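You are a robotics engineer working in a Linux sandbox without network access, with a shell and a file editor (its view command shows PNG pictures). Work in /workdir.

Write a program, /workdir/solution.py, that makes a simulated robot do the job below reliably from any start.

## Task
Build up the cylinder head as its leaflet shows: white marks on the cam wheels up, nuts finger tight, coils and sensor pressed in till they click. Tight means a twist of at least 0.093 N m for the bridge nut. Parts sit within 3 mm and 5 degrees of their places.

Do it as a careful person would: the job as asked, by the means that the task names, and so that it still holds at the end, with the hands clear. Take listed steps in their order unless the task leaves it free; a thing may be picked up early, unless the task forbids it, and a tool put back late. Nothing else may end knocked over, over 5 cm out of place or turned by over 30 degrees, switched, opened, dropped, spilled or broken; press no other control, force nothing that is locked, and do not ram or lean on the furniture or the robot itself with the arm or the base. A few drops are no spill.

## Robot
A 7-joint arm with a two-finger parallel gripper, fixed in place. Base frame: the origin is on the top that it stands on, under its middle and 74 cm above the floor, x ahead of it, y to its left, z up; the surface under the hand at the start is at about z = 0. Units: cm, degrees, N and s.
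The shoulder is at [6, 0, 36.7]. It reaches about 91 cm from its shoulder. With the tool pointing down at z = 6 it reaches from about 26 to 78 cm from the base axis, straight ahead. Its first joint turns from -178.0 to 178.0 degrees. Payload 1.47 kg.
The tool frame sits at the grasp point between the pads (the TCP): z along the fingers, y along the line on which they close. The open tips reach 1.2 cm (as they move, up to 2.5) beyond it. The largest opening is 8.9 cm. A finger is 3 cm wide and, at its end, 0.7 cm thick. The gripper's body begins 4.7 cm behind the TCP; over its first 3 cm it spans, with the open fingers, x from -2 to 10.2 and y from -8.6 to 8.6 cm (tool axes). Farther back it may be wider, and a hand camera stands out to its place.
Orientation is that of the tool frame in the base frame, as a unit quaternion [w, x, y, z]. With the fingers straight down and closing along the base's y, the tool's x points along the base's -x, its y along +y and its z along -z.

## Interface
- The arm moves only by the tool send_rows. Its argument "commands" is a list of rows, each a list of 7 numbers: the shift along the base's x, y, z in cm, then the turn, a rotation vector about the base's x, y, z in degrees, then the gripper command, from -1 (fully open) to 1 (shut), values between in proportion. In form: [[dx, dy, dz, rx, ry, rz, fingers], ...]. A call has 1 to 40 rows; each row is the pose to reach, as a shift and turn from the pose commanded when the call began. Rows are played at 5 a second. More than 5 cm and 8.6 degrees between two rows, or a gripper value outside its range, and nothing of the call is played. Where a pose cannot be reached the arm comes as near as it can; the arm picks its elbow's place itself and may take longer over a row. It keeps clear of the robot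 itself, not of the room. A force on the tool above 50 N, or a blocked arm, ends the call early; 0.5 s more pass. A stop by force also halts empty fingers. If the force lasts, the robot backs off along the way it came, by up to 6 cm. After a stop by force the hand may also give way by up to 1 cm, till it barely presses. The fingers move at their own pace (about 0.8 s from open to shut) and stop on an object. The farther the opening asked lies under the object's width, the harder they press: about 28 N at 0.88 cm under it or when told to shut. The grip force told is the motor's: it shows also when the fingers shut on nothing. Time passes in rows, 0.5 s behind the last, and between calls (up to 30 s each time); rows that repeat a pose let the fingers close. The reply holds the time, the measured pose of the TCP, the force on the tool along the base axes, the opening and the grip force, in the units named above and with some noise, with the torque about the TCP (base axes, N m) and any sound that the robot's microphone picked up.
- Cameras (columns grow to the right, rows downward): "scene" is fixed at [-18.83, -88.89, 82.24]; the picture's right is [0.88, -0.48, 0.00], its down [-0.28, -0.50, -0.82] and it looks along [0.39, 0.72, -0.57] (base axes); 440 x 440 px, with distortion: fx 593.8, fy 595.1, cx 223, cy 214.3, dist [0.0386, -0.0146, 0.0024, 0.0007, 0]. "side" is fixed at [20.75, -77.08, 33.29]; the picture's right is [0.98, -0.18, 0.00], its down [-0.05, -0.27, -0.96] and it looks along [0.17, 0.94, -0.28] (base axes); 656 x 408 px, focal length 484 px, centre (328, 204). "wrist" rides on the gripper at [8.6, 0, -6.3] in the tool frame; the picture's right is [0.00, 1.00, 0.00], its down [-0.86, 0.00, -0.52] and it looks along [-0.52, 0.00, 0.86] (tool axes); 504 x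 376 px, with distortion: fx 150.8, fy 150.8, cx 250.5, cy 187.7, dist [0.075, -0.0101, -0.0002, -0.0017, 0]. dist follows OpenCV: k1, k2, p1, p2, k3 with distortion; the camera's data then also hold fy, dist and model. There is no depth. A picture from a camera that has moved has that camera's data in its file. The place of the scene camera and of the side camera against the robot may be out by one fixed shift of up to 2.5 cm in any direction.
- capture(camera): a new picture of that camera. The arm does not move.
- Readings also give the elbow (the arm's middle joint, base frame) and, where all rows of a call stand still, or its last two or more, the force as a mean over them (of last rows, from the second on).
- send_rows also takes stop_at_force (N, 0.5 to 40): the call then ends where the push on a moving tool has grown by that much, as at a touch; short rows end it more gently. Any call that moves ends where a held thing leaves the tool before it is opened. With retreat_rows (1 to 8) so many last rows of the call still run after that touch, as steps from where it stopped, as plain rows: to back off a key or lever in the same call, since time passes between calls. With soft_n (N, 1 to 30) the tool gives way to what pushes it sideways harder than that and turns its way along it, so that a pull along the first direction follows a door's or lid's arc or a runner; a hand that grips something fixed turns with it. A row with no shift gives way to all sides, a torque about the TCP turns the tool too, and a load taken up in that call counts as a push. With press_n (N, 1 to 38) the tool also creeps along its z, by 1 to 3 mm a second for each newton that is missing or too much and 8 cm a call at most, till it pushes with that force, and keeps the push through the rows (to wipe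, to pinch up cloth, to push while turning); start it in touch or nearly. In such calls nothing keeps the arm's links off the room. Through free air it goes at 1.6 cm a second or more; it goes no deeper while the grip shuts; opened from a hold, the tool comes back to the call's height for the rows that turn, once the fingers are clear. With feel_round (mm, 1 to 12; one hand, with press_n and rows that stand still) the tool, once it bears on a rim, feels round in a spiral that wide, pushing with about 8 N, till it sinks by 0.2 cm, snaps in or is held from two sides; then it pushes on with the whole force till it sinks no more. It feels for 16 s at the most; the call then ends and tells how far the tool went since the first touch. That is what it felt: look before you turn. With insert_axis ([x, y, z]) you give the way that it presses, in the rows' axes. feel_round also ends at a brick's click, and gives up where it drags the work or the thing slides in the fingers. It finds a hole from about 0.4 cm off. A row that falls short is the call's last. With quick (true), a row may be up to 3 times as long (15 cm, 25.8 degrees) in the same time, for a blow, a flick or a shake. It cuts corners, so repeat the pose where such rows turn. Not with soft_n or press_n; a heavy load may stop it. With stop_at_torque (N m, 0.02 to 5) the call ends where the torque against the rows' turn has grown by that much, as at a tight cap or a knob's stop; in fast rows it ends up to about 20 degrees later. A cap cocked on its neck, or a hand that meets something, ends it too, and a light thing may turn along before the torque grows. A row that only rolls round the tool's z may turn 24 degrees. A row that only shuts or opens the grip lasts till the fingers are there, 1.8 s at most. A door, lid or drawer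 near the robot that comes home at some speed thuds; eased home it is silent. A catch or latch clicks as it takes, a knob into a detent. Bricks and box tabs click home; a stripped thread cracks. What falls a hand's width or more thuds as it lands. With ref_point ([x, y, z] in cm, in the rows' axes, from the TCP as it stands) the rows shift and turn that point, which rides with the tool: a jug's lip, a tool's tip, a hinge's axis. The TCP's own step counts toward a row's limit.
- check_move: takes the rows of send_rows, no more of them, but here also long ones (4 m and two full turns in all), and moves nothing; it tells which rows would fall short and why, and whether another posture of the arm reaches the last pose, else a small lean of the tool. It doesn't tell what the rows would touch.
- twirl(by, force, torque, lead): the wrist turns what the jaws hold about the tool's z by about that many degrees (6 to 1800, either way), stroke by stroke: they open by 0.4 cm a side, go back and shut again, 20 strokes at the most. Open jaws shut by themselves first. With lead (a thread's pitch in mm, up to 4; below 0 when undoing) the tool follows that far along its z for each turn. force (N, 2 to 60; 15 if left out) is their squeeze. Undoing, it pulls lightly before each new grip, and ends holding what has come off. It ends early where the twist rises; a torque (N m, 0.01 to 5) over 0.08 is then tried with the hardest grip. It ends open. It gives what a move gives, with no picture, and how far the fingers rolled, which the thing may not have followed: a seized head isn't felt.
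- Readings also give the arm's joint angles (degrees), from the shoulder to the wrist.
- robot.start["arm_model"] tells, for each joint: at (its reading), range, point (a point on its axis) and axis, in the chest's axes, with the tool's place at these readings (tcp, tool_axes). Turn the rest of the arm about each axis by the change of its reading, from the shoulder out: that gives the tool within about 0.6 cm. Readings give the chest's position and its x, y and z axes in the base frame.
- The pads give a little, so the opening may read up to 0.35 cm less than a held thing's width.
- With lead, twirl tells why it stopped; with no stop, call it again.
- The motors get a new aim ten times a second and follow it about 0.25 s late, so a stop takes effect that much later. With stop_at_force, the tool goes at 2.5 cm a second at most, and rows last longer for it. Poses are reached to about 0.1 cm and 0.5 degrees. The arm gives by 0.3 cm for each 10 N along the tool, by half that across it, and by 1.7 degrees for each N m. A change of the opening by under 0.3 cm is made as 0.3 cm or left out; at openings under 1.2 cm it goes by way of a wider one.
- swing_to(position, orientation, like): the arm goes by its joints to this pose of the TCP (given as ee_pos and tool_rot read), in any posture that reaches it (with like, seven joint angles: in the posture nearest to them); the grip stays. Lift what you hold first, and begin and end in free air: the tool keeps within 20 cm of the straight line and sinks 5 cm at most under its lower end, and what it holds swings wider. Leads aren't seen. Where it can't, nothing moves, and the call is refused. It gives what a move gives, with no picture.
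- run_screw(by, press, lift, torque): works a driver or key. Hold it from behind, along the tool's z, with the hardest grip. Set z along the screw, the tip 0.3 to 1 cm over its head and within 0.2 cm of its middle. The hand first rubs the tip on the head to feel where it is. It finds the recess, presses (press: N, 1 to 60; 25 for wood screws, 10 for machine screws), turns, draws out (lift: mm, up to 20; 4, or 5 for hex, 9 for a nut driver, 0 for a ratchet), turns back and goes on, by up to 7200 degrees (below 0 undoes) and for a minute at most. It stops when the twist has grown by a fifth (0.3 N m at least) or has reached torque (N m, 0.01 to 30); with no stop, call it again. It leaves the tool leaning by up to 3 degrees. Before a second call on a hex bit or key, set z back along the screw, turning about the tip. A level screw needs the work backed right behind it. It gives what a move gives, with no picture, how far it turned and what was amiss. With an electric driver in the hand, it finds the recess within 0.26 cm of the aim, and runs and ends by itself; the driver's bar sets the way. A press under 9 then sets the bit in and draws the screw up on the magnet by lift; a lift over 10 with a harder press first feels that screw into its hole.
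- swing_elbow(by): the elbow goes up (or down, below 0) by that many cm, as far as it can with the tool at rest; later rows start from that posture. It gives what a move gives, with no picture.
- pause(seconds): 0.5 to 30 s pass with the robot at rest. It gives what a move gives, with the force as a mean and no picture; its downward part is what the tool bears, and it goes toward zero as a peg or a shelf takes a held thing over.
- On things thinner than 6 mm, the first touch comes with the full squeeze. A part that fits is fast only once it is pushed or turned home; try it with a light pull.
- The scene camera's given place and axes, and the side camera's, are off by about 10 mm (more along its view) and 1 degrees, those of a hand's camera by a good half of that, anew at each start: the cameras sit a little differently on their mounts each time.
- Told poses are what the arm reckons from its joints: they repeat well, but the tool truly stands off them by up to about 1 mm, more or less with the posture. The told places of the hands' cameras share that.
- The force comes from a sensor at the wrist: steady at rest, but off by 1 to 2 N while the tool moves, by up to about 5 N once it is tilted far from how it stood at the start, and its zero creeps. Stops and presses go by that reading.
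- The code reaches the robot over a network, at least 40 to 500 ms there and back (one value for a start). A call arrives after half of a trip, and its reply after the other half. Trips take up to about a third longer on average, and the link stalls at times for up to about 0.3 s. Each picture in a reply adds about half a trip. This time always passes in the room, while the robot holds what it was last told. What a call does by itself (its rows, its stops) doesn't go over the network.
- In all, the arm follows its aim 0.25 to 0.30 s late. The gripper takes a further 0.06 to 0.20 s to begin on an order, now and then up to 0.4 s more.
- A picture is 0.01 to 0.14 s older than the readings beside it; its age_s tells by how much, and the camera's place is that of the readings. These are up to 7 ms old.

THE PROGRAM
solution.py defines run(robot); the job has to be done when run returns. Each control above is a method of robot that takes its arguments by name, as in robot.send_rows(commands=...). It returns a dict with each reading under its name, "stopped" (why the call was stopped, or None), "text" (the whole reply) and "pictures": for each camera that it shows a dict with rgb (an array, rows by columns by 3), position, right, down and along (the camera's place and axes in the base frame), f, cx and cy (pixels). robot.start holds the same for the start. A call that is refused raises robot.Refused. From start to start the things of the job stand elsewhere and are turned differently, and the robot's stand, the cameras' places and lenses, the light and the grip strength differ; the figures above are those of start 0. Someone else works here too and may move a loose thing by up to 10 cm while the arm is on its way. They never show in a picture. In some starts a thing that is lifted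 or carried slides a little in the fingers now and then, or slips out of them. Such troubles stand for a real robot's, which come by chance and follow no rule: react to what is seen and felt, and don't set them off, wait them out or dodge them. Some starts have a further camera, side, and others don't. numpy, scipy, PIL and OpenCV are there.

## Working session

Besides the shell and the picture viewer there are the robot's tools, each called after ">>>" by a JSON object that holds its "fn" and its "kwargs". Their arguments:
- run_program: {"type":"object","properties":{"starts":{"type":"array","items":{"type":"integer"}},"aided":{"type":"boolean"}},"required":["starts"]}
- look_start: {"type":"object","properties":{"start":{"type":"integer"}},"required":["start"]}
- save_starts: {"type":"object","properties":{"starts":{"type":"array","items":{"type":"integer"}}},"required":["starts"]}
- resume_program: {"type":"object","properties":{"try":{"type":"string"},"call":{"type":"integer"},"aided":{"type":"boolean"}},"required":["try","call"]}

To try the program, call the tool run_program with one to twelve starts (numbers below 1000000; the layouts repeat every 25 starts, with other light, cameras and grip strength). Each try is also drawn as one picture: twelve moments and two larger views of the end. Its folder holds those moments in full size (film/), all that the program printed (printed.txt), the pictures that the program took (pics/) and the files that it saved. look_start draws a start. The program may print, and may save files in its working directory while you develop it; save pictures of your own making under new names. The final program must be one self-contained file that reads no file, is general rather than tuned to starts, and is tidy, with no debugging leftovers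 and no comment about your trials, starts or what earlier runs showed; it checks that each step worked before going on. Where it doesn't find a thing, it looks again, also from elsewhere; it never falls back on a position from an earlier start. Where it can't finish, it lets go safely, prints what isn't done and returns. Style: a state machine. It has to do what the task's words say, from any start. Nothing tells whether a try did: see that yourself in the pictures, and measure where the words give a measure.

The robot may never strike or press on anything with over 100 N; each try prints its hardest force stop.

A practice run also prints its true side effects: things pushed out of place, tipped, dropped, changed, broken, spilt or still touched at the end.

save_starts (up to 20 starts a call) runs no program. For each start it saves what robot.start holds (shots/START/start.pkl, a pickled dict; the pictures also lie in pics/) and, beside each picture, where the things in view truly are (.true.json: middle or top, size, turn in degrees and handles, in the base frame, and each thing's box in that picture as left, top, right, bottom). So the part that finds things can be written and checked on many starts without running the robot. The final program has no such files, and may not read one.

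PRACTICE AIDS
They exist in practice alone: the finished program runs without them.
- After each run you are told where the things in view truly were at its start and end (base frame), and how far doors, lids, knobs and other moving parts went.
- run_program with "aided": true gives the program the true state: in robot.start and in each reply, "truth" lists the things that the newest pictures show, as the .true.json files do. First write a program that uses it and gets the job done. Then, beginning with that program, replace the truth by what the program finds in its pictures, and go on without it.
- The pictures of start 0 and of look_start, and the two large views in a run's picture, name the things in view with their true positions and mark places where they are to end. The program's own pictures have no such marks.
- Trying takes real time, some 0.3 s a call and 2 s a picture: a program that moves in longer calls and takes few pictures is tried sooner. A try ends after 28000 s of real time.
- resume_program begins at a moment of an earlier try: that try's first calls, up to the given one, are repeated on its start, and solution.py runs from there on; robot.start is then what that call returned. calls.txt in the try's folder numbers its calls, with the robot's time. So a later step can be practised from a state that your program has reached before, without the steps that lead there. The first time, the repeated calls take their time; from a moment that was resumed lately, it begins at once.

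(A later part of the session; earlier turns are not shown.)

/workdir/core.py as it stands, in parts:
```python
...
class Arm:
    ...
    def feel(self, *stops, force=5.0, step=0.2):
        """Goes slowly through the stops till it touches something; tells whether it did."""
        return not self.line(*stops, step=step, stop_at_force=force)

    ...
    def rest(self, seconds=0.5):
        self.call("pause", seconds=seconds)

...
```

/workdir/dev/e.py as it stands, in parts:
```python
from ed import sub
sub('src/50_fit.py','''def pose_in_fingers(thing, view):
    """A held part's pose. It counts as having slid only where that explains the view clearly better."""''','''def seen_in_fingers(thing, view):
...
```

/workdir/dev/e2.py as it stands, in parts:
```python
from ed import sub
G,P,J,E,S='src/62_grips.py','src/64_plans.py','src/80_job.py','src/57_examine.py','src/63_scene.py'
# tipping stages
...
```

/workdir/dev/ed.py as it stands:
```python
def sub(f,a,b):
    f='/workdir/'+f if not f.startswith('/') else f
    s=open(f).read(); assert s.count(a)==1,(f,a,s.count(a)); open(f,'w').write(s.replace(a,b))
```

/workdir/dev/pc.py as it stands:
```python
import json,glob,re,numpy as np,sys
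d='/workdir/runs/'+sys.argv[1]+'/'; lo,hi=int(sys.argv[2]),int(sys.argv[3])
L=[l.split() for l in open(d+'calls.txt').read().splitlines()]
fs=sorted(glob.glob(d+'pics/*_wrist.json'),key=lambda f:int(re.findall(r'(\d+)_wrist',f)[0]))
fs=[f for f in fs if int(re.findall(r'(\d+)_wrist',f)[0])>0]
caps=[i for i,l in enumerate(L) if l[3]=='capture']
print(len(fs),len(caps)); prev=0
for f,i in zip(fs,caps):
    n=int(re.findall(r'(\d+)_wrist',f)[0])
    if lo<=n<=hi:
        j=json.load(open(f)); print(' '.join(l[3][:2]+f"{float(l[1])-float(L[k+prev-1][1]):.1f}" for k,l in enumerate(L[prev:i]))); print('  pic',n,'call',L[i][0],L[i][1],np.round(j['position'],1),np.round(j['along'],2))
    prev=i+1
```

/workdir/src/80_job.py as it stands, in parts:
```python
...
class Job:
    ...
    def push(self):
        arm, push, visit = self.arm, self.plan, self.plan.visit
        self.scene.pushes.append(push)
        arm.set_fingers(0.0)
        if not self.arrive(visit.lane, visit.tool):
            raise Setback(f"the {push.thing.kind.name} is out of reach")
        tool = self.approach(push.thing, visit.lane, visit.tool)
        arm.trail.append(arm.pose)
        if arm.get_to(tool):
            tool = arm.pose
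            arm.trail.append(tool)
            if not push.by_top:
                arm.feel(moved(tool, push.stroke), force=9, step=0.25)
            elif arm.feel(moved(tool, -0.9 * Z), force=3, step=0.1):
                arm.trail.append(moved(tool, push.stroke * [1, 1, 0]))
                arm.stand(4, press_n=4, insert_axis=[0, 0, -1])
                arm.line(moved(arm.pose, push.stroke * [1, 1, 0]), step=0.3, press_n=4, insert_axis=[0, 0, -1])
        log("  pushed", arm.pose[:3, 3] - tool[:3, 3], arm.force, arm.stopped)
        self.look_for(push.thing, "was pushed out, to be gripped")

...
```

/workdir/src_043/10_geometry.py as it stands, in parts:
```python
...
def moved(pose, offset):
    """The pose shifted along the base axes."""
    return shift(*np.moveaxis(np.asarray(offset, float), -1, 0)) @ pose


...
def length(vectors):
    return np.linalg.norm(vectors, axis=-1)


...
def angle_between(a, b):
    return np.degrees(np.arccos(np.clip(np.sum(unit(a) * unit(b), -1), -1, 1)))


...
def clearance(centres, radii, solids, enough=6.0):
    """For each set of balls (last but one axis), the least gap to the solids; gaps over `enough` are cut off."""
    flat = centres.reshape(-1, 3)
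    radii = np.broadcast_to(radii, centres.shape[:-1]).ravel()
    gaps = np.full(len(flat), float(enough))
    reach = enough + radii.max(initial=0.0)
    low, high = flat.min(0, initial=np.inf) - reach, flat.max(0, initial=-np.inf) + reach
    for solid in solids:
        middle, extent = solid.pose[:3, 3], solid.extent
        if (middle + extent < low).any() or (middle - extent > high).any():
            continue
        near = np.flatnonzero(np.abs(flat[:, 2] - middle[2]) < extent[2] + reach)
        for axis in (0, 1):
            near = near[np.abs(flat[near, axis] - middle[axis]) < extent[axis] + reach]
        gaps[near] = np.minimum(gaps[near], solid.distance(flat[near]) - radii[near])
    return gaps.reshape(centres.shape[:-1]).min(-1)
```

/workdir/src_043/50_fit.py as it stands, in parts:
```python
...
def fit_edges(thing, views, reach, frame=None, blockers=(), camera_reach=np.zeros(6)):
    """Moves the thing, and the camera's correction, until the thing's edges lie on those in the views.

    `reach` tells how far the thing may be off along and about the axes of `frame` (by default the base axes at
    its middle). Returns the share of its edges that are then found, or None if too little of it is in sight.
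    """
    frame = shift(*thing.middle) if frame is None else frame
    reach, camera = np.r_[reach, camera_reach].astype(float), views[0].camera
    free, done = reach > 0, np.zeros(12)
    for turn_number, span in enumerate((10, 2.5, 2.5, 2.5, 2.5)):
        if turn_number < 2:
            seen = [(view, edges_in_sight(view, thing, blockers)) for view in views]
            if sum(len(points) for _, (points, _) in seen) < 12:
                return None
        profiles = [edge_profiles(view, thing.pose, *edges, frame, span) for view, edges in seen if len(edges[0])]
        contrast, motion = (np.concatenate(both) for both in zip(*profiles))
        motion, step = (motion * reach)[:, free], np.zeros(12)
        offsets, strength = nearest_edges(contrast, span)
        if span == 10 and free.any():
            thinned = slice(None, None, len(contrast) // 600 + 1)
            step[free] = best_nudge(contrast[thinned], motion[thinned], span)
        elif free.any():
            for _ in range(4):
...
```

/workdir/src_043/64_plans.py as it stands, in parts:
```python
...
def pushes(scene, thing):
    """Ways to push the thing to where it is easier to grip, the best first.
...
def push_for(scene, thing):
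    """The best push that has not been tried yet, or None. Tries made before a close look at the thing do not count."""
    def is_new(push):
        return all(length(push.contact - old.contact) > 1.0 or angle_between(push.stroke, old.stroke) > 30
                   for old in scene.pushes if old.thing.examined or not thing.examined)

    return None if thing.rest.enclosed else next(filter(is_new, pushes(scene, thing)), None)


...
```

>>> {"fn": "run_program", "kwargs": {"starts": [209,234,259,284], "aided": true}}

```text
start 209: the program ran to its end; ended at 349 s after 210 calls; force stops 0; side effects: none; picture: runs/044_start209/film.png
truly, at the start (base frame, cm): cylinder head middle [28.0, 23.3, 6.3], turned -90.0 degrees; bucket tappet middle [42.8, 14.7, 1.3], turned 60.0 degrees; bucket tappet middle [34.5, 3.9, 1.3], turned -15.0 degrees; bucket tappet middle [14.6, 9.2, 1.3], turned 163.0 degrees; bucket tappet middle [31.0, -28.3, 1.3], turned 113.0 degrees; bucket tappet middle [58.6, -1.0, 1.3], turned 81.0 degrees; bucket tappet middle [35.6, -22.1, 1.3], turned 58.0 degrees; bucket tappet middle [33.7, -4.4, 1.3], turned 73.0 degrees; bucket tappet middle [36.6, -29.9, 1.3], turned 131.0 degrees; inlet camshaft middle [19.4, 41.7, 2.3], turned -178.0 degrees; exhaust camshaft middle [49.4, 58.6, 2.8], turned -160.0 degrees; bearing bridge middle [2.5, 59.2, 1.1], turned -52.0 degrees; bearing bridge middle [22.4, 58.7, 1.1], turned -15.0 degrees; bridge nut middle [25.3, -23.6, 0.7], turned 175.0 degrees; bridge nut middle [7.9, -20.6, 0.7], turned 128.0 degrees; bridge nut middle [47.7, -24.6, 0.7], turned 151.0 degrees
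truly, at the end (base frame, cm): cylinder head middle [28.0, 23.3, 6.3], turned -90.0 degrees; bucket tappet middle [42.8, 14.7, 1.3], turned 60.0 degrees; bucket tappet middle [34.5, 3.9, 1.3], turned -15.0 degrees; bucket tappet middle [14.6, 9.2, 1.3], turned 163.0 degrees; bucket tappet middle [31.0, -28.3, 1.3], turned 113.0 degrees; bucket tappet middle [58.6, -1.0, 1.3], turned 81.0 degrees; bucket tappet middle [35.6, -22.1, 1.3], turned 58.0 degrees; bucket tappet middle [33.7, -4.4, 1.3], turned 73.0 degrees; bucket tappet middle [36.6, -29.9, 1.3], turned 131.0 degrees; inlet camshaft middle [19.4, 41.7, 2.3], turned -178.0 degrees; exhaust camshaft middle [49.4, 58.6, 2.8], turned -160.0 degrees; bearing bridge middle [2.5, 59.2, 1.1], turned -52.0 degrees; bearing bridge middle [22.4, 58.7, 1.1], turned -15.0 degrees; bridge nut middle [25.3, -23.6, 0.7], turned 175.0 degrees; bridge nut middle [7.9, -20.6, 0.7], turned 128.0 degrees; bridge nut middle [47.7, -24.6, 0.7], turned 151.0 degrees
push: the sensor is not where it was
push: the sensor was pushed out, to be gripped
Not done: not fitted: tappet, tappet, tappet, tappet, tappet, tappet, tappet, tappet, inlet camshaft, exhaust camshaft, bridge, bridge, nut, nut, nut, nut, coil, coil, sensor

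start 234: the program ran to its end; ended at 348 s after 210 calls; force stops 0; side effects: none; picture: runs/044_start234/film.png
truly, at the start (base frame, cm): cylinder head middle [28.0, 23.3, 6.3], turned -90.0 degrees; bucket tappet middle [42.8, 14.7, 1.3], turned 60.0 degrees; bucket tappet middle [34.5, 3.9, 1.3], turned -15.0 degrees; bucket tappet middle [14.6, 9.2, 1.3], turned 163.0 degrees; bucket tappet middle [31.0, -28.3, 1.3], turned 113.0 degrees; bucket tappet middle [58.6, -1.0, 1.3], turned 81.0 degrees; bucket tappet middle [35.6, -22.1, 1.3], turned 58.0 degrees; bucket tappet middle [33.7, -4.4, 1.3], turned 73.0 degrees; bucket tappet middle [36.6, -29.9, 1.3], turned 131.0 degrees; inlet camshaft middle [19.4, 41.6, 2.3], turned -178.0 degrees; exhaust camshaft middle [49.4, 58.6, 2.8], turned -160.0 degrees; bearing bridge middle [2.5, 59.2, 1.1], turned -52.0 degrees; bearing bridge middle [22.4, 58.7, 1.1], turned -15.0 degrees; bridge nut middle [25.3, -23.6, 0.7], turned 174.0 degrees; bridge nut middle [7.9, -20.6, 0.7], turned 128.0 degrees; bridge nut middle [47.7, -24.6, 0.7], turned 151.0 degrees
truly, at the end (base frame, cm): cylinder head middle [28.0, 23.3, 6.3], turned -90.0 degrees; bucket tappet middle [42.8, 14.7, 1.3], turned 60.0 degrees; bucket tappet middle [34.5, 3.9, 1.3], turned -15.0 degrees; bucket tappet middle [14.6, 9.2, 1.3], turned 163.0 degrees; bucket tappet middle [31.0, -28.3, 1.3], turned 113.0 degrees; bucket tappet middle [58.6, -1.0, 1.3], turned 81.0 degrees; bucket tappet middle [35.6, -22.1, 1.3], turned 58.0 degrees; bucket tappet middle [33.7, -4.4, 1.3], turned 73.0 degrees; bucket tappet middle [36.6, -29.9, 1.3], turned 131.0 degrees; inlet camshaft middle [19.4, 41.6, 2.3], turned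 -178.0 degrees; exhaust camshaft middle [49.4, 58.6, 2.8], turned -160.0 degrees; bearing bridge middle [2.5, 59.2, 1.1], turned -52.0 degrees; bearing bridge middle [22.4, 58.7, 1.1], turned -15.0 degrees; bridge nut middle [25.3, -23.6, 0.7], turned 174.0 degrees; bridge nut middle [7.9, -20.6, 0.7], turned 128.0 degrees; bridge nut middle [47.7, -24.6, 0.7], turned 151.0 degrees
push: the sensor is not where it was
push: the sensor was pushed out, to be gripped
Not done: not fitted: tappet, tappet, tappet, tappet, tappet, tappet, tappet, tappet, inlet camshaft, exhaust camshaft, bridge, bridge, nut, nut, nut, nut, coil, coil, sensor

start 259: the program ran to its end; ended at 342 s after 195 calls; force stops 0; side effects: none; picture: runs/044_start259/film.png
truly, at the start (base frame, cm): cylinder head middle [28.0, 23.3, 6.3], turned -90.0 degrees; bucket tappet middle [42.8, 14.7, 1.3], turned 60.0 degrees; bucket tappet middle [34.5, 3.9, 1.3], turned -15.0 degrees; bucket tappet middle [14.6, 9.2, 1.3], turned 163.0 degrees; bucket tappet middle [31.0, -28.3, 1.3], turned 113.0 degrees; bucket tappet middle [58.6, -1.0, 1.3], turned 81.0 degrees; bucket tappet middle [35.6, -22.1, 1.3], turned 58.0 degrees; bucket tappet middle [33.7, -4.4, 1.3], turned 73.0 degrees; bucket tappet middle [36.6, -29.9, 1.3], turned 131.0 degrees; inlet camshaft middle [19.4, 41.7, 2.3], turned -178.0 degrees; exhaust camshaft middle [49.4, 58.6, 2.8], turned -160.0 degrees; bearing bridge middle [2.5, 59.2, 1.1], turned -52.0 degrees; bearing bridge middle [22.4, 58.7, 1.1], turned -15.0 degrees; bridge nut middle [25.3, -23.6, 0.7], turned 175.0 degrees; bridge nut middle [7.9, -20.6, 0.7], turned 128.0 degrees; bridge nut middle [47.7, -24.6, 0.7], turned 151.0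 degrees
truly, at the end (base frame, cm): cylinder head middle [28.0, 23.3, 6.3], turned -90.0 degrees; bucket tappet middle [42.8, 14.7, 1.3], turned 60.0 degrees; bucket tappet middle [34.5, 3.9, 1.3], turned -15.0 degrees; bucket tappet middle [14.6, 9.2, 1.3], turned 163.0 degrees; bucket tappet middle [31.0, -28.3, 1.3], turned 113.0 degrees; bucket tappet middle [58.6, -1.0, 1.3], turned 81.0 degrees; bucket tappet middle [35.6, -22.1, 1.3], turned 58.0 degrees; bucket tappet middle [33.7, -4.4, 1.3], turned 73.0 degrees; bucket tappet middle [36.6, -29.9, 1.3], turned 131.0 degrees; inlet camshaft middle [19.4, 41.7, 2.3], turned -178.0 degrees; exhaust camshaft middle [49.4, 58.6, 2.8], turned -160.0 degrees; bearing bridge middle [2.5, 59.2, 1.1], turned -52.0 degrees; bearing bridge middle [22.4, 58.7, 1.1], turned -15.0 degrees; bridge nut middle [25.3, -23.6, 0.7], turned 175.0 degrees; bridge nut middle [7.9, -20.6, 0.7], turned 128.0 degrees; bridge nut middle [47.7, -24.6, 0.7], turned 151.0 degrees
push: the sensor is not where it was
push: the sensor was pushed out, to be gripped
Not done: not fitted: tappet, tappet, tappet, tappet, tappet, tappet, tappet, tappet, inlet camshaft, exhaust camshaft, bridge, bridge, nut, nut, nut, nut, coil, coil, sensor

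start 284: the program ran to its end; ended at 381 s after 205 calls; force stops 0; side effects: none; picture: runs/044_start284/film.png
truly, at the start (base frame, cm): cylinder head middle [28.0, 23.3, 6.3], turned -90.0 degrees; bucket tappet middle [42.8, 14.7, 1.3], turned 60.0 degrees; bucket tappet middle [34.5, 3.9, 1.3], turned -15.0 degrees; bucket tappet middle [14.6, 9.2, 1.3], turned 163.0 degrees; bucket tappet middle [31.0, -28.3, 1.3], turned 113.0 degrees; bucket tappet middle [58.6, -1.0, 1.3], turned 81.0 degrees; bucket tappet middle [35.6, -22.1, 1.3], turned 58.0 degrees; bucket tappet middle [33.7, -4.4, 1.3], turned 73.0 degrees; bucket tappet middle [36.6, -29.9, 1.3], turned 131.0 degrees; inlet camshaft middle [19.4, 41.7, 2.3], turned -178.0 degrees; exhaust camshaft middle [49.4, 58.6, 2.8], turned -160.0 degrees; bearing bridge middle [2.5, 59.2, 1.1], turned -52.0 degrees; bearing bridge middle [22.4, 58.7, 1.1], turned -15.0 degrees; bridge nut middle [25.3, -23.6, 0.7], turned 175.0 degrees; bridge nut middle [7.9, -20.6, 0.7], turned 128.0 degrees; bridge nut middle [47.7, -24.6, 0.7], turned 151.0 degrees
truly, at the end (base frame, cm): cylinder head middle [28.0, 23.3, 6.3], turned -90.0 degrees; bucket tappet middle [42.8, 14.7, 1.3], turned 60.0 degrees; bucket tappet middle [34.5, 3.9, 1.3], turned -15.0 degrees; bucket tappet middle [14.6, 9.2, 1.3], turned 163.0 degrees; bucket tappet middle [31.0, -28.3, 1.3], turned 113.0 degrees; bucket tappet middle [58.6, -1.0, 1.3], turned 81.0 degrees; bucket tappet middle [35.6, -22.1, 1.3], turned 58.0 degrees; bucket tappet middle [33.7, -4.4, 1.3], turned 73.0 degrees; bucket tappet middle [36.6, -29.9, 1.3], turned 131.0 degrees; inlet camshaft middle [19.4, 41.7, 2.3], turned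 -178.0 degrees; exhaust camshaft middle [49.4, 58.6, 2.8], turned -160.0 degrees; bearing bridge middle [2.5, 59.2, 1.1], turned -52.0 degrees; bearing bridge middle [22.4, 58.7, 1.1], turned -15.0 degrees; bridge nut middle [25.3, -23.6, 0.7], turned 175.0 degrees; bridge nut middle [7.9, -20.6, 0.7], turned 128.0 degrees; bridge nut middle [47.7, -24.6, 0.7], turned 151.0 degrees
push: the sensor is not where it was
push: the sensor was pushed out, to be gripped
Not done: not fitted: tappet, tappet, tappet, tappet, tappet, tappet, tappet, tappet, inlet camshaft, exhaust camshaft, bridge, bridge, nut, nut, nut, nut, coil, coil, sensor
```

```bash
cd /workdir; for s in 209 234 259 284; do echo == $s; grep -E "XX|xx|plan|confirm|pushed|short|examined|^!" runs/044_start$s/log.txt | cut -c1-200; done
```

```text
== 209
XX sensor [18.49 12.72 1.30] [0.73 -0.68 0.00]
  plan push sensor [18.49 12.72 1.30] [17.07 14.06 2.10] [2.12 -2.12 -0.60] 65 4.84 top
  confirm 0.00 0.36 [18.49 12.72 1.30] [0.00 0.00 0.00] 
! push: the sensor is not where it was
  examined sensor 2 tilt 90.00 score 0.64 [18.48 12.83 1.30] 
XX sensor [18.48 12.83 1.30] [0.74 -0.67 0.00]
  plan push sensor [18.48 12.83 1.30] [17.03 14.13 2.10] [2.12 -2.12 -0.60] 65 4.84 top
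    xx 24 {'stop_at_force': 8} [21.2 6.65 8.22] [-0.70 0.70 0.90] [-0.12 -0.11 -0.05] 
    xx 11 {'stop_at_force': 8} [19.03 10.63 6.05] [-0.80 0.60 1.10] [-0.13 -0.13 -0.06] 
  confirm 0.48 0.37 [18.76 12.51 1.30] [0.28 -0.31 0.00] 
    xx 11 {'stop_at_force': 4} [17.87 12.61 4.89] [-1.10 0.60 1.00] [-0.11 -0.13 -0.10] 
    xx 9 {'stop_at_force': 3} [17.81 12.65 4.16] [-0.80 0.90 1.10] [-0.14 -0.13 -0.04] stopped in row 9: the force on
    xx 4 {'press_n': 4, 'insert_axis': [0, 0, -1]} [17.88 12.71 4.14] [-1.10 1.40 4.00] [-0.09 -0.13 -0.06] 
    xx 10 {'press_n': 4, 'insert_axis': [0, 0, -1]} [19.97 10.60 4.15] [-0.90 1.60 3.90] [-0.09 -0.13 -0.07] 
  pushed [2.10 -2.01 -0.74] [-0.90 1.60 3.90] None
! push: the sensor was pushed out, to be gripped
  examined sensor 3 tilt 90.00 score 0.62 [21.0 10.35 1.30] 
XX sensor [21.0 10.35 1.30] [0.75 -0.67 0.00]
! Not done: not fitted: tappet, tappet, tappet, tappet, tappet, tappet, tappet, tappet, inlet camshaft, exhaust camshaft, bridge, bridge, nut, nut, nut, nut, coil, coil, sensor
== 234
XX sensor [18.56 12.67 1.30] [0.74 -0.68 0.00]
  plan push sensor [18.56 12.67 1.30] [17.12 13.99 2.10] [2.12 -2.12 -0.60] 65 4.84 top
  confirm 0.00 0.36 [18.56 12.67 1.30] [0.00 0.00 0.00] 
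! push: the sensor is not where it was
  examined sensor 2 tilt 90.00 score 0.62 [18.62 12.73 1.30] 
XX sensor [18.62 12.73 1.30] [0.74 -0.68 0.00]
  plan push sensor [18.62 12.73 1.30] [17.18 14.04 2.10] [2.12 -2.12 -0.60] 65 4.84 top
    xx 24 {'stop_at_force': 8} [21.4 6.58 8.19] [0.20 1.80 1.00] [-0.20 -0.05 0.14] 
    xx 10 {'stop_at_force': 8} [19.20 10.44 6.09] [0.50 1.60 1.00] [-0.20 -0.04 0.16] 
    xx 13 {'stop_at_force': 4} [17.74 12.90 4.83] [0.00 2.10 0.90] [-0.22 -0.06 0.15] 
    xx 9 {'stop_at_force': 3} [17.76 12.92 4.10] [0.40 1.90 0.90] [-0.20 -0.03 0.17] stopped in row 9: the force on
    xx 4 {'press_n': 4, 'insert_axis': [0, 0, -1]} [17.69 12.96 4.04] [-0.50 2.30 4.30] [-0.25 -0.10 0.13] 
    xx 10 {'press_n': 4, 'insert_axis': [0, 0, -1]} [19.81 10.82 4.05] [-0.80 2.70 3.90] [-0.14 0.00 0.18] 
  pushed [2.07 -2.08 -0.78] [-0.80 2.70 3.90] None
! push: the sensor was pushed out, to be gripped
  examined sensor 3 tilt 90.00 score 0.58 [21.1 10.15 1.30] 
XX sensor [21.1 10.15 1.30] [0.74 -0.67 0.00]
! Not done: not fitted: tappet, tappet, tappet, tappet, tappet, tappet, tappet, tappet, inlet camshaft, exhaust camshaft, bridge, bridge, nut, nut, nut, nut, coil, coil, sensor
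== 259
XX sensor [18.49 12.69 1.30] [0.72 -0.70 0.00]
  plan push sensor [18.49 12.69 1.30] [17.09 14.05 2.10] [2.12 -2.12 -0.60] 65 4.84 top
  confirm 0.00 0.36 [18.49 12.69 1.30] [0.00 0.00 0.00] 
! push: the sensor is not where it was
  examined sensor 2 tilt 90.00 score 0.51 [18.52 12.77 1.30] 
XX sensor [18.52 12.77 1.30] [0.73 -0.68 0.00]
  plan push sensor [18.52 12.77 1.30] [17.10 14.11 2.10] [2.12 -2.12 -0.60] 65 4.84 top
    xx 24 {'stop_at_force': 8} [21.3 6.70 8.22] [0.00 -0.70 0.10] [0.17 0.05 -0.04] 
    xx 10 {'stop_at_force': 8} [19.06 10.42 6.08] [0.10 -0.10 -0.40] [0.19 0.07 0.00] 
    xx 13 {'stop_at_force': 4} [17.70 12.11 5.10] [0.10 -0.30 -0.20] [0.18 0.06 0.01] 
    xx 9 {'stop_at_force': 3} [17.70 12.15 4.34] [-0.60 0.00 2.20] [0.23 0.07 -0.01] 
  pushed [0.00 0.04 -0.76] [-0.60 0.00 2.20] None
! push: the sensor was pushed out, to be gripped
  examined sensor 2 tilt 90.00 score 0.53 [18.59 12.55 1.30] 
XX sensor [18.59 12.55 1.30] [0.73 -0.68 0.00]
! Not done: not fitted: tappet, tappet, tappet, tappet, tappet, tappet, tappet, tappet, inlet camshaft, exhaust camshaft, bridge, bridge, nut, nut, nut, nut, coil, coil, sensor
== 284
XX sensor [18.58 12.68 1.30] [0.73 -0.68 0.00]
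  plan push sensor [18.58 12.68 1.30] [17.15 14.01 2.10] [2.12 -2.12 -0.60] 65 4.84 top
  confirm 0.00 0.36 [18.58 12.68 1.30] [0.00 0.00 0.00] 
! push: the sensor is not where it was
  examined sensor 2 tilt 90.00 score 0.65 [18.58 12.75 1.30] 
XX sensor [18.58 12.75 1.30] [0.74 -0.67 0.00]
  plan push sensor [18.58 12.75 1.30] [17.14 14.06 2.10] [2.12 -2.12 -0.60] 65 4.84 top
    xx 24 {'stop_at_force': 8} [21.4 6.66 8.21] [0.10 -0.30 -0.10] [0.04 -0.06 -0.05] 
    xx 10 {'stop_at_force': 8} [19.12 10.47 6.08] [0.10 -0.50 0.00] [0.04 -0.05 -0.06] 
    xx 11 {'stop_at_force': 4} [18.12 12.33 4.99] [0.20 -0.50 -0.20] [0.08 -0.06 -0.05] 
    xx 9 {'stop_at_force': 3} [18.02 12.33 4.46] [0.30 -0.20 0.50] [0.07 -0.05 -0.05] stopped in row 8: the force on
    xx 4 {'press_n': 4, 'insert_axis': [0, 0, -1]} [18.04 12.43 4.44] [-0.10 -0.10 5.90] [0.08 -0.07 -0.01] 
    xx 10 {'press_n': 4, 'insert_axis': [0, 0, -1]} [20.1 10.27 4.35] [-0.90 0.70 3.00] [0.11 -0.01 -0.04] 
  pushed [1.97 -2.06 -0.64] [-0.90 0.70 3.00] None
! push: the sensor was pushed out, to be gripped
  examined sensor 3 tilt 90.00 score 0.64 [20.6 10.19 1.30] 
XX sensor [20.6 10.19 1.30] [0.62 -0.78 0.00]
! Not done: not fitted: tappet, tappet, tappet, tappet, tappet, tappet, tappet, tappet, inlet camshaft, exhaust camshaft, bridge, bridge, nut, nut, nut, nut, coil, coil, sensor
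```

```bash
cd /workdir/dev && python3 - <<'E'
from ed import sub
sub('src/80_job.py','elif arm.feel(moved(tool, -0.9 * Z), force=3, step=0.1):','elif arm.feel(moved(tool, -1.4 * Z), force=3, step=0.1):')
sub('src/50_fit.py','''    free, done = reach > 0, np.zeros(12)
''','''    free, done, first_pose = reach > 0, np.zeros(12), thing.pose
''')
sub('src/50_fit.py','''            if sum(len(points) for _, (points, _) in seen) < 12:
                return None''','''            if sum(len(points) for _, (points, _) in seen) < 12:
                thing.pose = first_pose
                return None''')
sub('src/64_plans.py','''    """The best push that has not been tried yet, or None. Tries made before a close look at the thing do not count."""
    def is_new(push):
        return all(length(push.contact - old.contact) > 1.0 or angle_between(push.stroke, old.stroke) > 30
                   for old in scene.pushes if old.thing.examined or not thing.examined)

    return None if thing.rest.enclosed else next(filter(is_new, pushes(scene, thing)), None)
''','''    """The best push that has not been tried yet, else one that was tried only once, or None.

    Tries made before a close look at the thing do not count.
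    """
    tried_once = []
    for push in () if thing.rest.enclosed else pushes(scene, thing):
        tries = sum(length(push.contact - old.contact) < 1.0 and angle_between(push.stroke, old.stroke) < 30
                    for old in scene.pushes if old.thing.examined or not thing.examined)
        if not tries:
            return push
        tried_once += [push] * int(tries == 1)
    return next(iter(tried_once), None)
''')
sub('src/10_geometry.py','return gaps.reshape(centres.shape[:-1]).min(-1)','return gaps.reshape(centres.shape[:-1]).min(-1, initial=enough)')
E
cd /workdir; for f in $(grep -l -E "left the tool|slipped out" runs/0[2-4]*/log.txt); do echo "== $f"; grep -n -E "^  plan|stopped (swing|send).*left the|slipped out|examined" $f | grep -B1 -A1 -E "left the|slipped" | cut -c1-210 | sed -e 's/the commanded pose is now the measured one//' ; done | tail -120
```

```text
== runs/032_start61/log.txt
151:  plan 7 tappet [57.9 -26.9 1.30]  2.22 w 2.80 lean 0 0
157:    stopped send_rows 576 stopped in row 5: the held thing left the tool;  [58.0 -27.4 16.15] 0.00
168:  examined tappet 5 tilt 90.00 score 0.54 [52.1 -28.1 1.40] T[0.09 -0.05 -0.00]t90
170:  plan 7 tappet [52.1 -28.1 1.40] STAGE t0 h0.5 5.95 w 2.80 lean 45 45
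176:    stopped send_rows 660 stopped in row 1: the held thing left the tool;  [50.2 -28.5 7.26] 0.00
187:  examined tappet 5 tilt 0.00 score 0.76 [53.3 -27.7 1.30] T[-0.05 -0.02 0.00]t0
== runs/032_start65/log.txt
87:  plan 4 tappet [42.0 -1.19 1.30]  2.37 w 2.80 lean 15 15
93:    stopped send_rows 373 stopped in row 4: the held thing left the tool;  [42.1 -0.75 7.87] 0.00
104:  examined tappet 5 tilt 0.00 score 0.85 [42.0 -1.06 1.30] T[-0.07 0.06 0.00]t0
== runs/033_start80/log.txt
222:  plan 10 bridge [17.05 53.4 1.07]  0.76 w 2.00 lean 0 0
229:    stopped send_rows 683 stopped in row 4: the held thing left the tool;  [17.19 53.4 12.88] 0.00
238:  examined bridge 5 tilt 180.00 score 0.14 [21.6 57.1 1.07] T[-8.25 5.33 0.03]t180
== runs/033_start82/log.txt
23:  plan 1 tappet [34.0 -21.5 1.30]  1.24 w 2.80 lean 0 0
32:    stopped swing_to 161 the held thing left the tool;  [39.4 -11.55 14.93] 0.00
43:  examined tappet 4 tilt 178.31 score 0.64 [37.6 -23.1 1.45] T[-0.02 -0.04 -0.15]t180
--
475:  plan 14 nut [2.14 47.6 0.68]  1.17 w 1.40 lean 0 0
484:    stopped swing_to 1687 the held thing left the tool;  [20.8 40.6 17.49] 0.00
493:  examined nut 4 tilt 97.00 score 0.62 [14.26 42.6 0.74] T[2.44 -13.18 11.66]t0
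== runs/033_start84/log.txt
143:  plan 7 tappet [1.94 34.1 1.30]  1.23 w 2.80 lean 0 0
151:    stopped swing_to 474 the held thing left the tool;  [11.74 33.4 15.33] 0.00
162:  examined tappet 5 tilt 90.00 score 0.49 [8.55 33.2 1.40] T[-0.05 0.11 0.00]t90
--
288:  plan 11 bridge [22.4 58.8 1.07]  0.84 w 2.00 lean 0 0
294:    stopped send_rows 968 stopped in row 4: the held thing left the tool;  [22.4 58.8 12.83] 0.00
297:    stopped send_rows 971 stopped in row 1: the held thing left the tool;  [22.3 58.7 14.30] 0.00
306:  examined bridge 5 tilt 0.00 score 0.89 [22.9 59.0 1.07] T[0.03 -0.00 0.03]t0
308:  plan 11 bridge [22.9 59.0 1.07]  0.78 w 2.00 lean 0 0
314:    stopped send_rows 1051 stopped in row 4: the held thing left the tool;  [22.9 59.0 6.66] 0.00
323:  examined bridge 5 tilt 0.00 score 0.87 [22.9 59.0 1.07] T[-0.02 0.02 0.03]t0
== runs/036_start117/log.txt
171:  plan 7 tappet [46.5 -40.7 1.30]  1.36 w 2.80 lean 0 0
180:    stopped swing_to 650 the held thing left the tool;  [48.7 -35.1 15.85] 0.00
191:  examined tappet 5 tilt 180.00 score 0.62 [40.1 -41.4 1.30] T[-0.01 -0.01 0.00]t180
== runs/036_start71/log.txt
5:  plan 0 tappet [23.5 -35.9 1.30]  1.23 w 2.80 lean 0 0
13:    stopped swing_to 113 the held thing left the tool;  [40.0 -15.72 15.47] 0.00
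24:  examined tappet 5 tilt 90.98 score 0.53 [37.6 -29.3 1.51] T[0.08 0.08 -0.11]t90
--
154:  plan 6 tappet [21.4 -16.06 2.30]  2.21 w 2.80 lean 15 15
160:    stopped send_rows 556 stopped in row 1: the held thing left the tool;  [21.5 -16.01 9.53] 0.00
172:  examined tappet 2 tilt 0.00 score 0.18 [9.49 -7.17 1.30] T[12.01 -8.93 1.00]t0
== runs/036_start73/log.txt
95:  plan 5 tappet [46.4 -43.9 1.30]  1.30 w 2.80 lean 0 0
101:    stopped send_rows 342 stopped in row 4: the held thing left the tool;  [46.3 -44.3 7.55] 0.00
112:  examined tappet 5 tilt 90.00 score 0.48 [49.6 -45.4 1.40] T[-0.02 0.25 -0.00]t90
--
260:  plan 11 bridge [11.94 34.2 1.07]  0.78 w 2.00 lean 0 0
266:    stopped send_rows 901 stopped in row 4: the held thing left the tool;  [11.88 34.2 6.65] 0.00
275:  examined bridge 5 tilt 0.00 score 0.87 [11.72 34.4 1.07] T[-0.02 -0.01 0.03]t0
== runs/041_start127/log.txt
300:  plan 11 bridge [20.3 47.4 1.07]  0.78 w 2.00 lean 0 0
308:    stopped swing_to 1008 the held thing left the tool;  [37.5 31.8 16.53] 0.00
317:  examined bridge 4 tilt 90.56 score 0.95 [32.3 37.3 1.10] T[0.02 -0.03 -0.10]t90
--
642:  plan 11 bridge [19.86 51.5 0.98] STAGE t35 h0.5 5.08 w 2.00 lean 0 55
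648:    stopped send_rows 2789 stopped in row 1: the held thing left the tool;  [19.87 51.5 8.06] 0.00
657:  examined bridge 5 tilt 90.00 score 0.92 [19.16 52.0 0.98] T[0.04 0.04 0.02]t90
== runs/041_start129/log.txt
482:  plan 16 coil [55.1 -19.90 6.80]  0.37 w 3.00 lean 0 0
488:    stopped send_rows 1653 stopped in row 4: the held thing left the tool;  [55.1 -19.82 15.75] 1.60
```

```bash
cd /workdir && sed -n 1,60p src/40_view.py; python3 dev/pc.py 043_start206 230 560 | grep "^  pic" | cut -c1-80 | awk '{printf "%s %s %s %s %s %s| ", $2,$6,$7,$8,$9,$10} NR%4==0{print ""}'
```

```text
# ---------------------------------------------------------------------------------------------------------
# Pictures of the wrist camera
# ---------------------------------------------------------------------------------------------------------

BENCH_COLOUR = np.array([1.27, 1.0, 0.79])


@dataclass
class Camera:
    """The wrist camera's told place on the tool, what that is off by, and the gains that take out its colour cast."""
    mount: np.ndarray
    correction: np.ndarray = field(default_factory=shift)
    gains: np.ndarray = field(default_factory=lambda: np.ones(3))

    def balance(self, views):
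        colours = np.concatenate([view.rgb[:210:2, 100:400:2].reshape(-1, 3) for view in views]).astype(float)
        self.gains = np.ones(3)
        for _ in range(2):
            red, _, blue = (colours * self.gains).T
            bench = np.median(colours[(red - blue) / (red + blue + 10) > 0.15], 0)
            self.gains = BENCH_COLOUR * bench[1] / bench


def camera_pose(picture):
    pose = shift(*picture["position"])
    pose[:3, :3] = Rotation.from_matrix(np.array([picture[axis] for axis in ("right", "down", "along")]).T).as_matrix()
    return pose


def sample(image, pixels):
    flat = pixels.reshape(-1, 2).astype(np.float32)
    rows = np.resize(flat, (len(flat) // 1024 + 1, 1024, 2))
    values = cv2.remap(image, rows, None, cv2.INTER_LINEAR, borderMode=cv2.BORDER_REPLICATE)
    return values.reshape(-1, *image.shape[2:])[:len(flat)].reshape(pixels.shape[:-1] + image.shape[2:])


def ramp(values, low, high):
    return np.clip((values - low) / (high - low), 0, 1)


def colour_maps(rgb, gains):
    """For each Colour, how surely each pixel shows it (0 to 255)."""
    red, green, blue = np.moveaxis(np.minimum(rgb * gains, 255 * gains.min()).astype(np.float32), -1, 0)
    red = np.where(rgb[..., 0] > 248, np.maximum(red, 1.75 * green - 0.75 * blue), red)
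    warmth, redness = (red - blue) / (red + blue + 16), (red - green) / (red + green + 16)
    greenness, yellowness = (green - np.maximum(red, blue)) / (green + 16), (green - blue) / (red + 16)
    wooden = ramp(warmth, 0.07, 0.13) * ramp(warmth, 0.5, 0.4)
    pine_hue = ramp(cv2.blur(red - green, (3, 3)) / cv2.blur(red - blue, (3, 3)).clip(1), 0.52, 0.47)
    bare = wooden * (1 - pine_hue)
    level = np.median(green[bare > 0.7]) if (bare > 0.7).sum() > 2000 else 100.0
    nearby = (cv2.blur(bare * green, (31, 31)) + 0.03 * level) / (cv2.blur(bare, (31, 31)) + 0.03)
    pine = wooden * pine_hue * ramp(green / level, 0.6, 0.9)
    grey = ramp(warmth, 0.12, 0.06) * ramp(warmth, -0.3, -0.2) * ramp(greenness, 0.2, 0.1)
    maps = {Colour.BENCH: wooden - pine, Colour.PINE: pine, Colour.GREY: grey,
            Colour.DARK: ramp(red / nearby, 0.85, 0.55),
            Colour.DULL: grey * ramp(green / nearby, 1.15, 0.8),
            Colour.WHITE: grey * ramp(green / level, 1.1, 1.45),
            Colour.RED: ramp(redness, 0.25, 0.38) * ramp(yellowness, 0.2, 0.12),
230 [ 36.4 -28.4 7.9] [-0.79| 239 [ 28.5 -33.7 7.9] [| 247 [ 33.8 -41.5 8. ]| 255 [ 39.7 -41.8 26.2] [-0.29| 
259 [ 39.7 -41.8 13. ]| 270 [ 39.7 -41.8 10. ]| 275 [ 39.7 -41.8 20. ]| 280 [30.1 23.9 25.7] [ 0.13| 
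285 [29.9 24. 18. ] [| 297 [30. 24. 26.1] [ 0.13| 303 [48.8 21.2 24. ] [-0.37| 307 [48.1 20.1 10.8] [-0.37 -0.62| 
318 [47.7 19.4 8. ] [-0.37| 323 [47.8 19.4 17.9] [-0.37 -0.62| 327 [30.8 19.3 19.4] [-0.51 -0.51| 331 [30.8 19.3 16. ] [-0.5| 
344 [32.3 20.8 24.1] [-0.51 -0.51| 350 [ 30.2 -47.5 26.1] [| 354 [ 30.2 -47.4 13.1] [| 365 [ 30.2 -47.5 10. ]| 
370 [ 30.3 -47.5 20. ]| 378 [ 46.7 -28.5 28.3] [-0.26| 382 [ 51. -21.1 28.3] [-0.52| 385 [ 46.7 -13.6 28.2] [-0.26| 
388 [ 40.6 -15. 28.3] [-0.52| 391 [ 33.8 -21.1 28.3] [| 394 [ 44.1 -27.1 28.3] [| 397 [ 48.5 -45.7 28.2] [-0.26| 
400 [ 61.4 -27. 28.3] [-0.52| 404 [ 31.5 -13.8 28.4] [-0.26| 407 [ 22.4 -29. 28.3] [-0.52| 410 [ 12.4 -26. 28.3] [| 
413 [ 23.4 -15.1 28.3] [| 417 [30.6 -0.3 28.3] [ 0.26| 422 [12.6 47.9 28.3] [ 0.26| 426 [36.3 7.6 28.3] [-0.26 0.45| 
429 [25.3 18.6 28.3] [-0.26 0.45| 432 [14.6 30. 28.2] [-0.52 0.| 435 [-2.6 42. 28.2] [ 0.52| 438 [-16.6 52.1 28.3] [ 0.52| 
441 [28.8 54.2 28.3] [ 0.26| 444 [18.4 69.2 28.2] [ 0.26| 448 [26.9 69.3 28.3] [-0.26 -0.45| 451 [59.9 45.3 28.2] [-0.52 -0.| 
454 [46.9 52.8 28.2] [ 0.26| 457 [48.5 30.8 28.2] [-0.26 0.45| 462 [ -2.6 -30. 28.2] [| 465 [ 2.7 -36.4 28.2] [-0.26| 
473 [ 24.8 -11.8 11.5] [| 481 [36.6 -3.6 11.5] [-0.51 -0.3| 492 [32.1 -2.3 11.7] [ 0.45| 501 [ 27.7 -11.3 11.7] [| 
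510 [39.1 -4.9 9.6] [-0.86 0.5| 521 [ 52.4 -11.8 13.7] [| 531 [47.9 -5.6 16. ] [-0.13| 539 [ 46.2 -14.9 16. ]| 
547 [ 55.3 -16.8 16.1] [-0.51| 555 [ 51. -21. 28.2] [-0.52| 558 [ 46.7 -28.5 28.3] [-0.26| 
```

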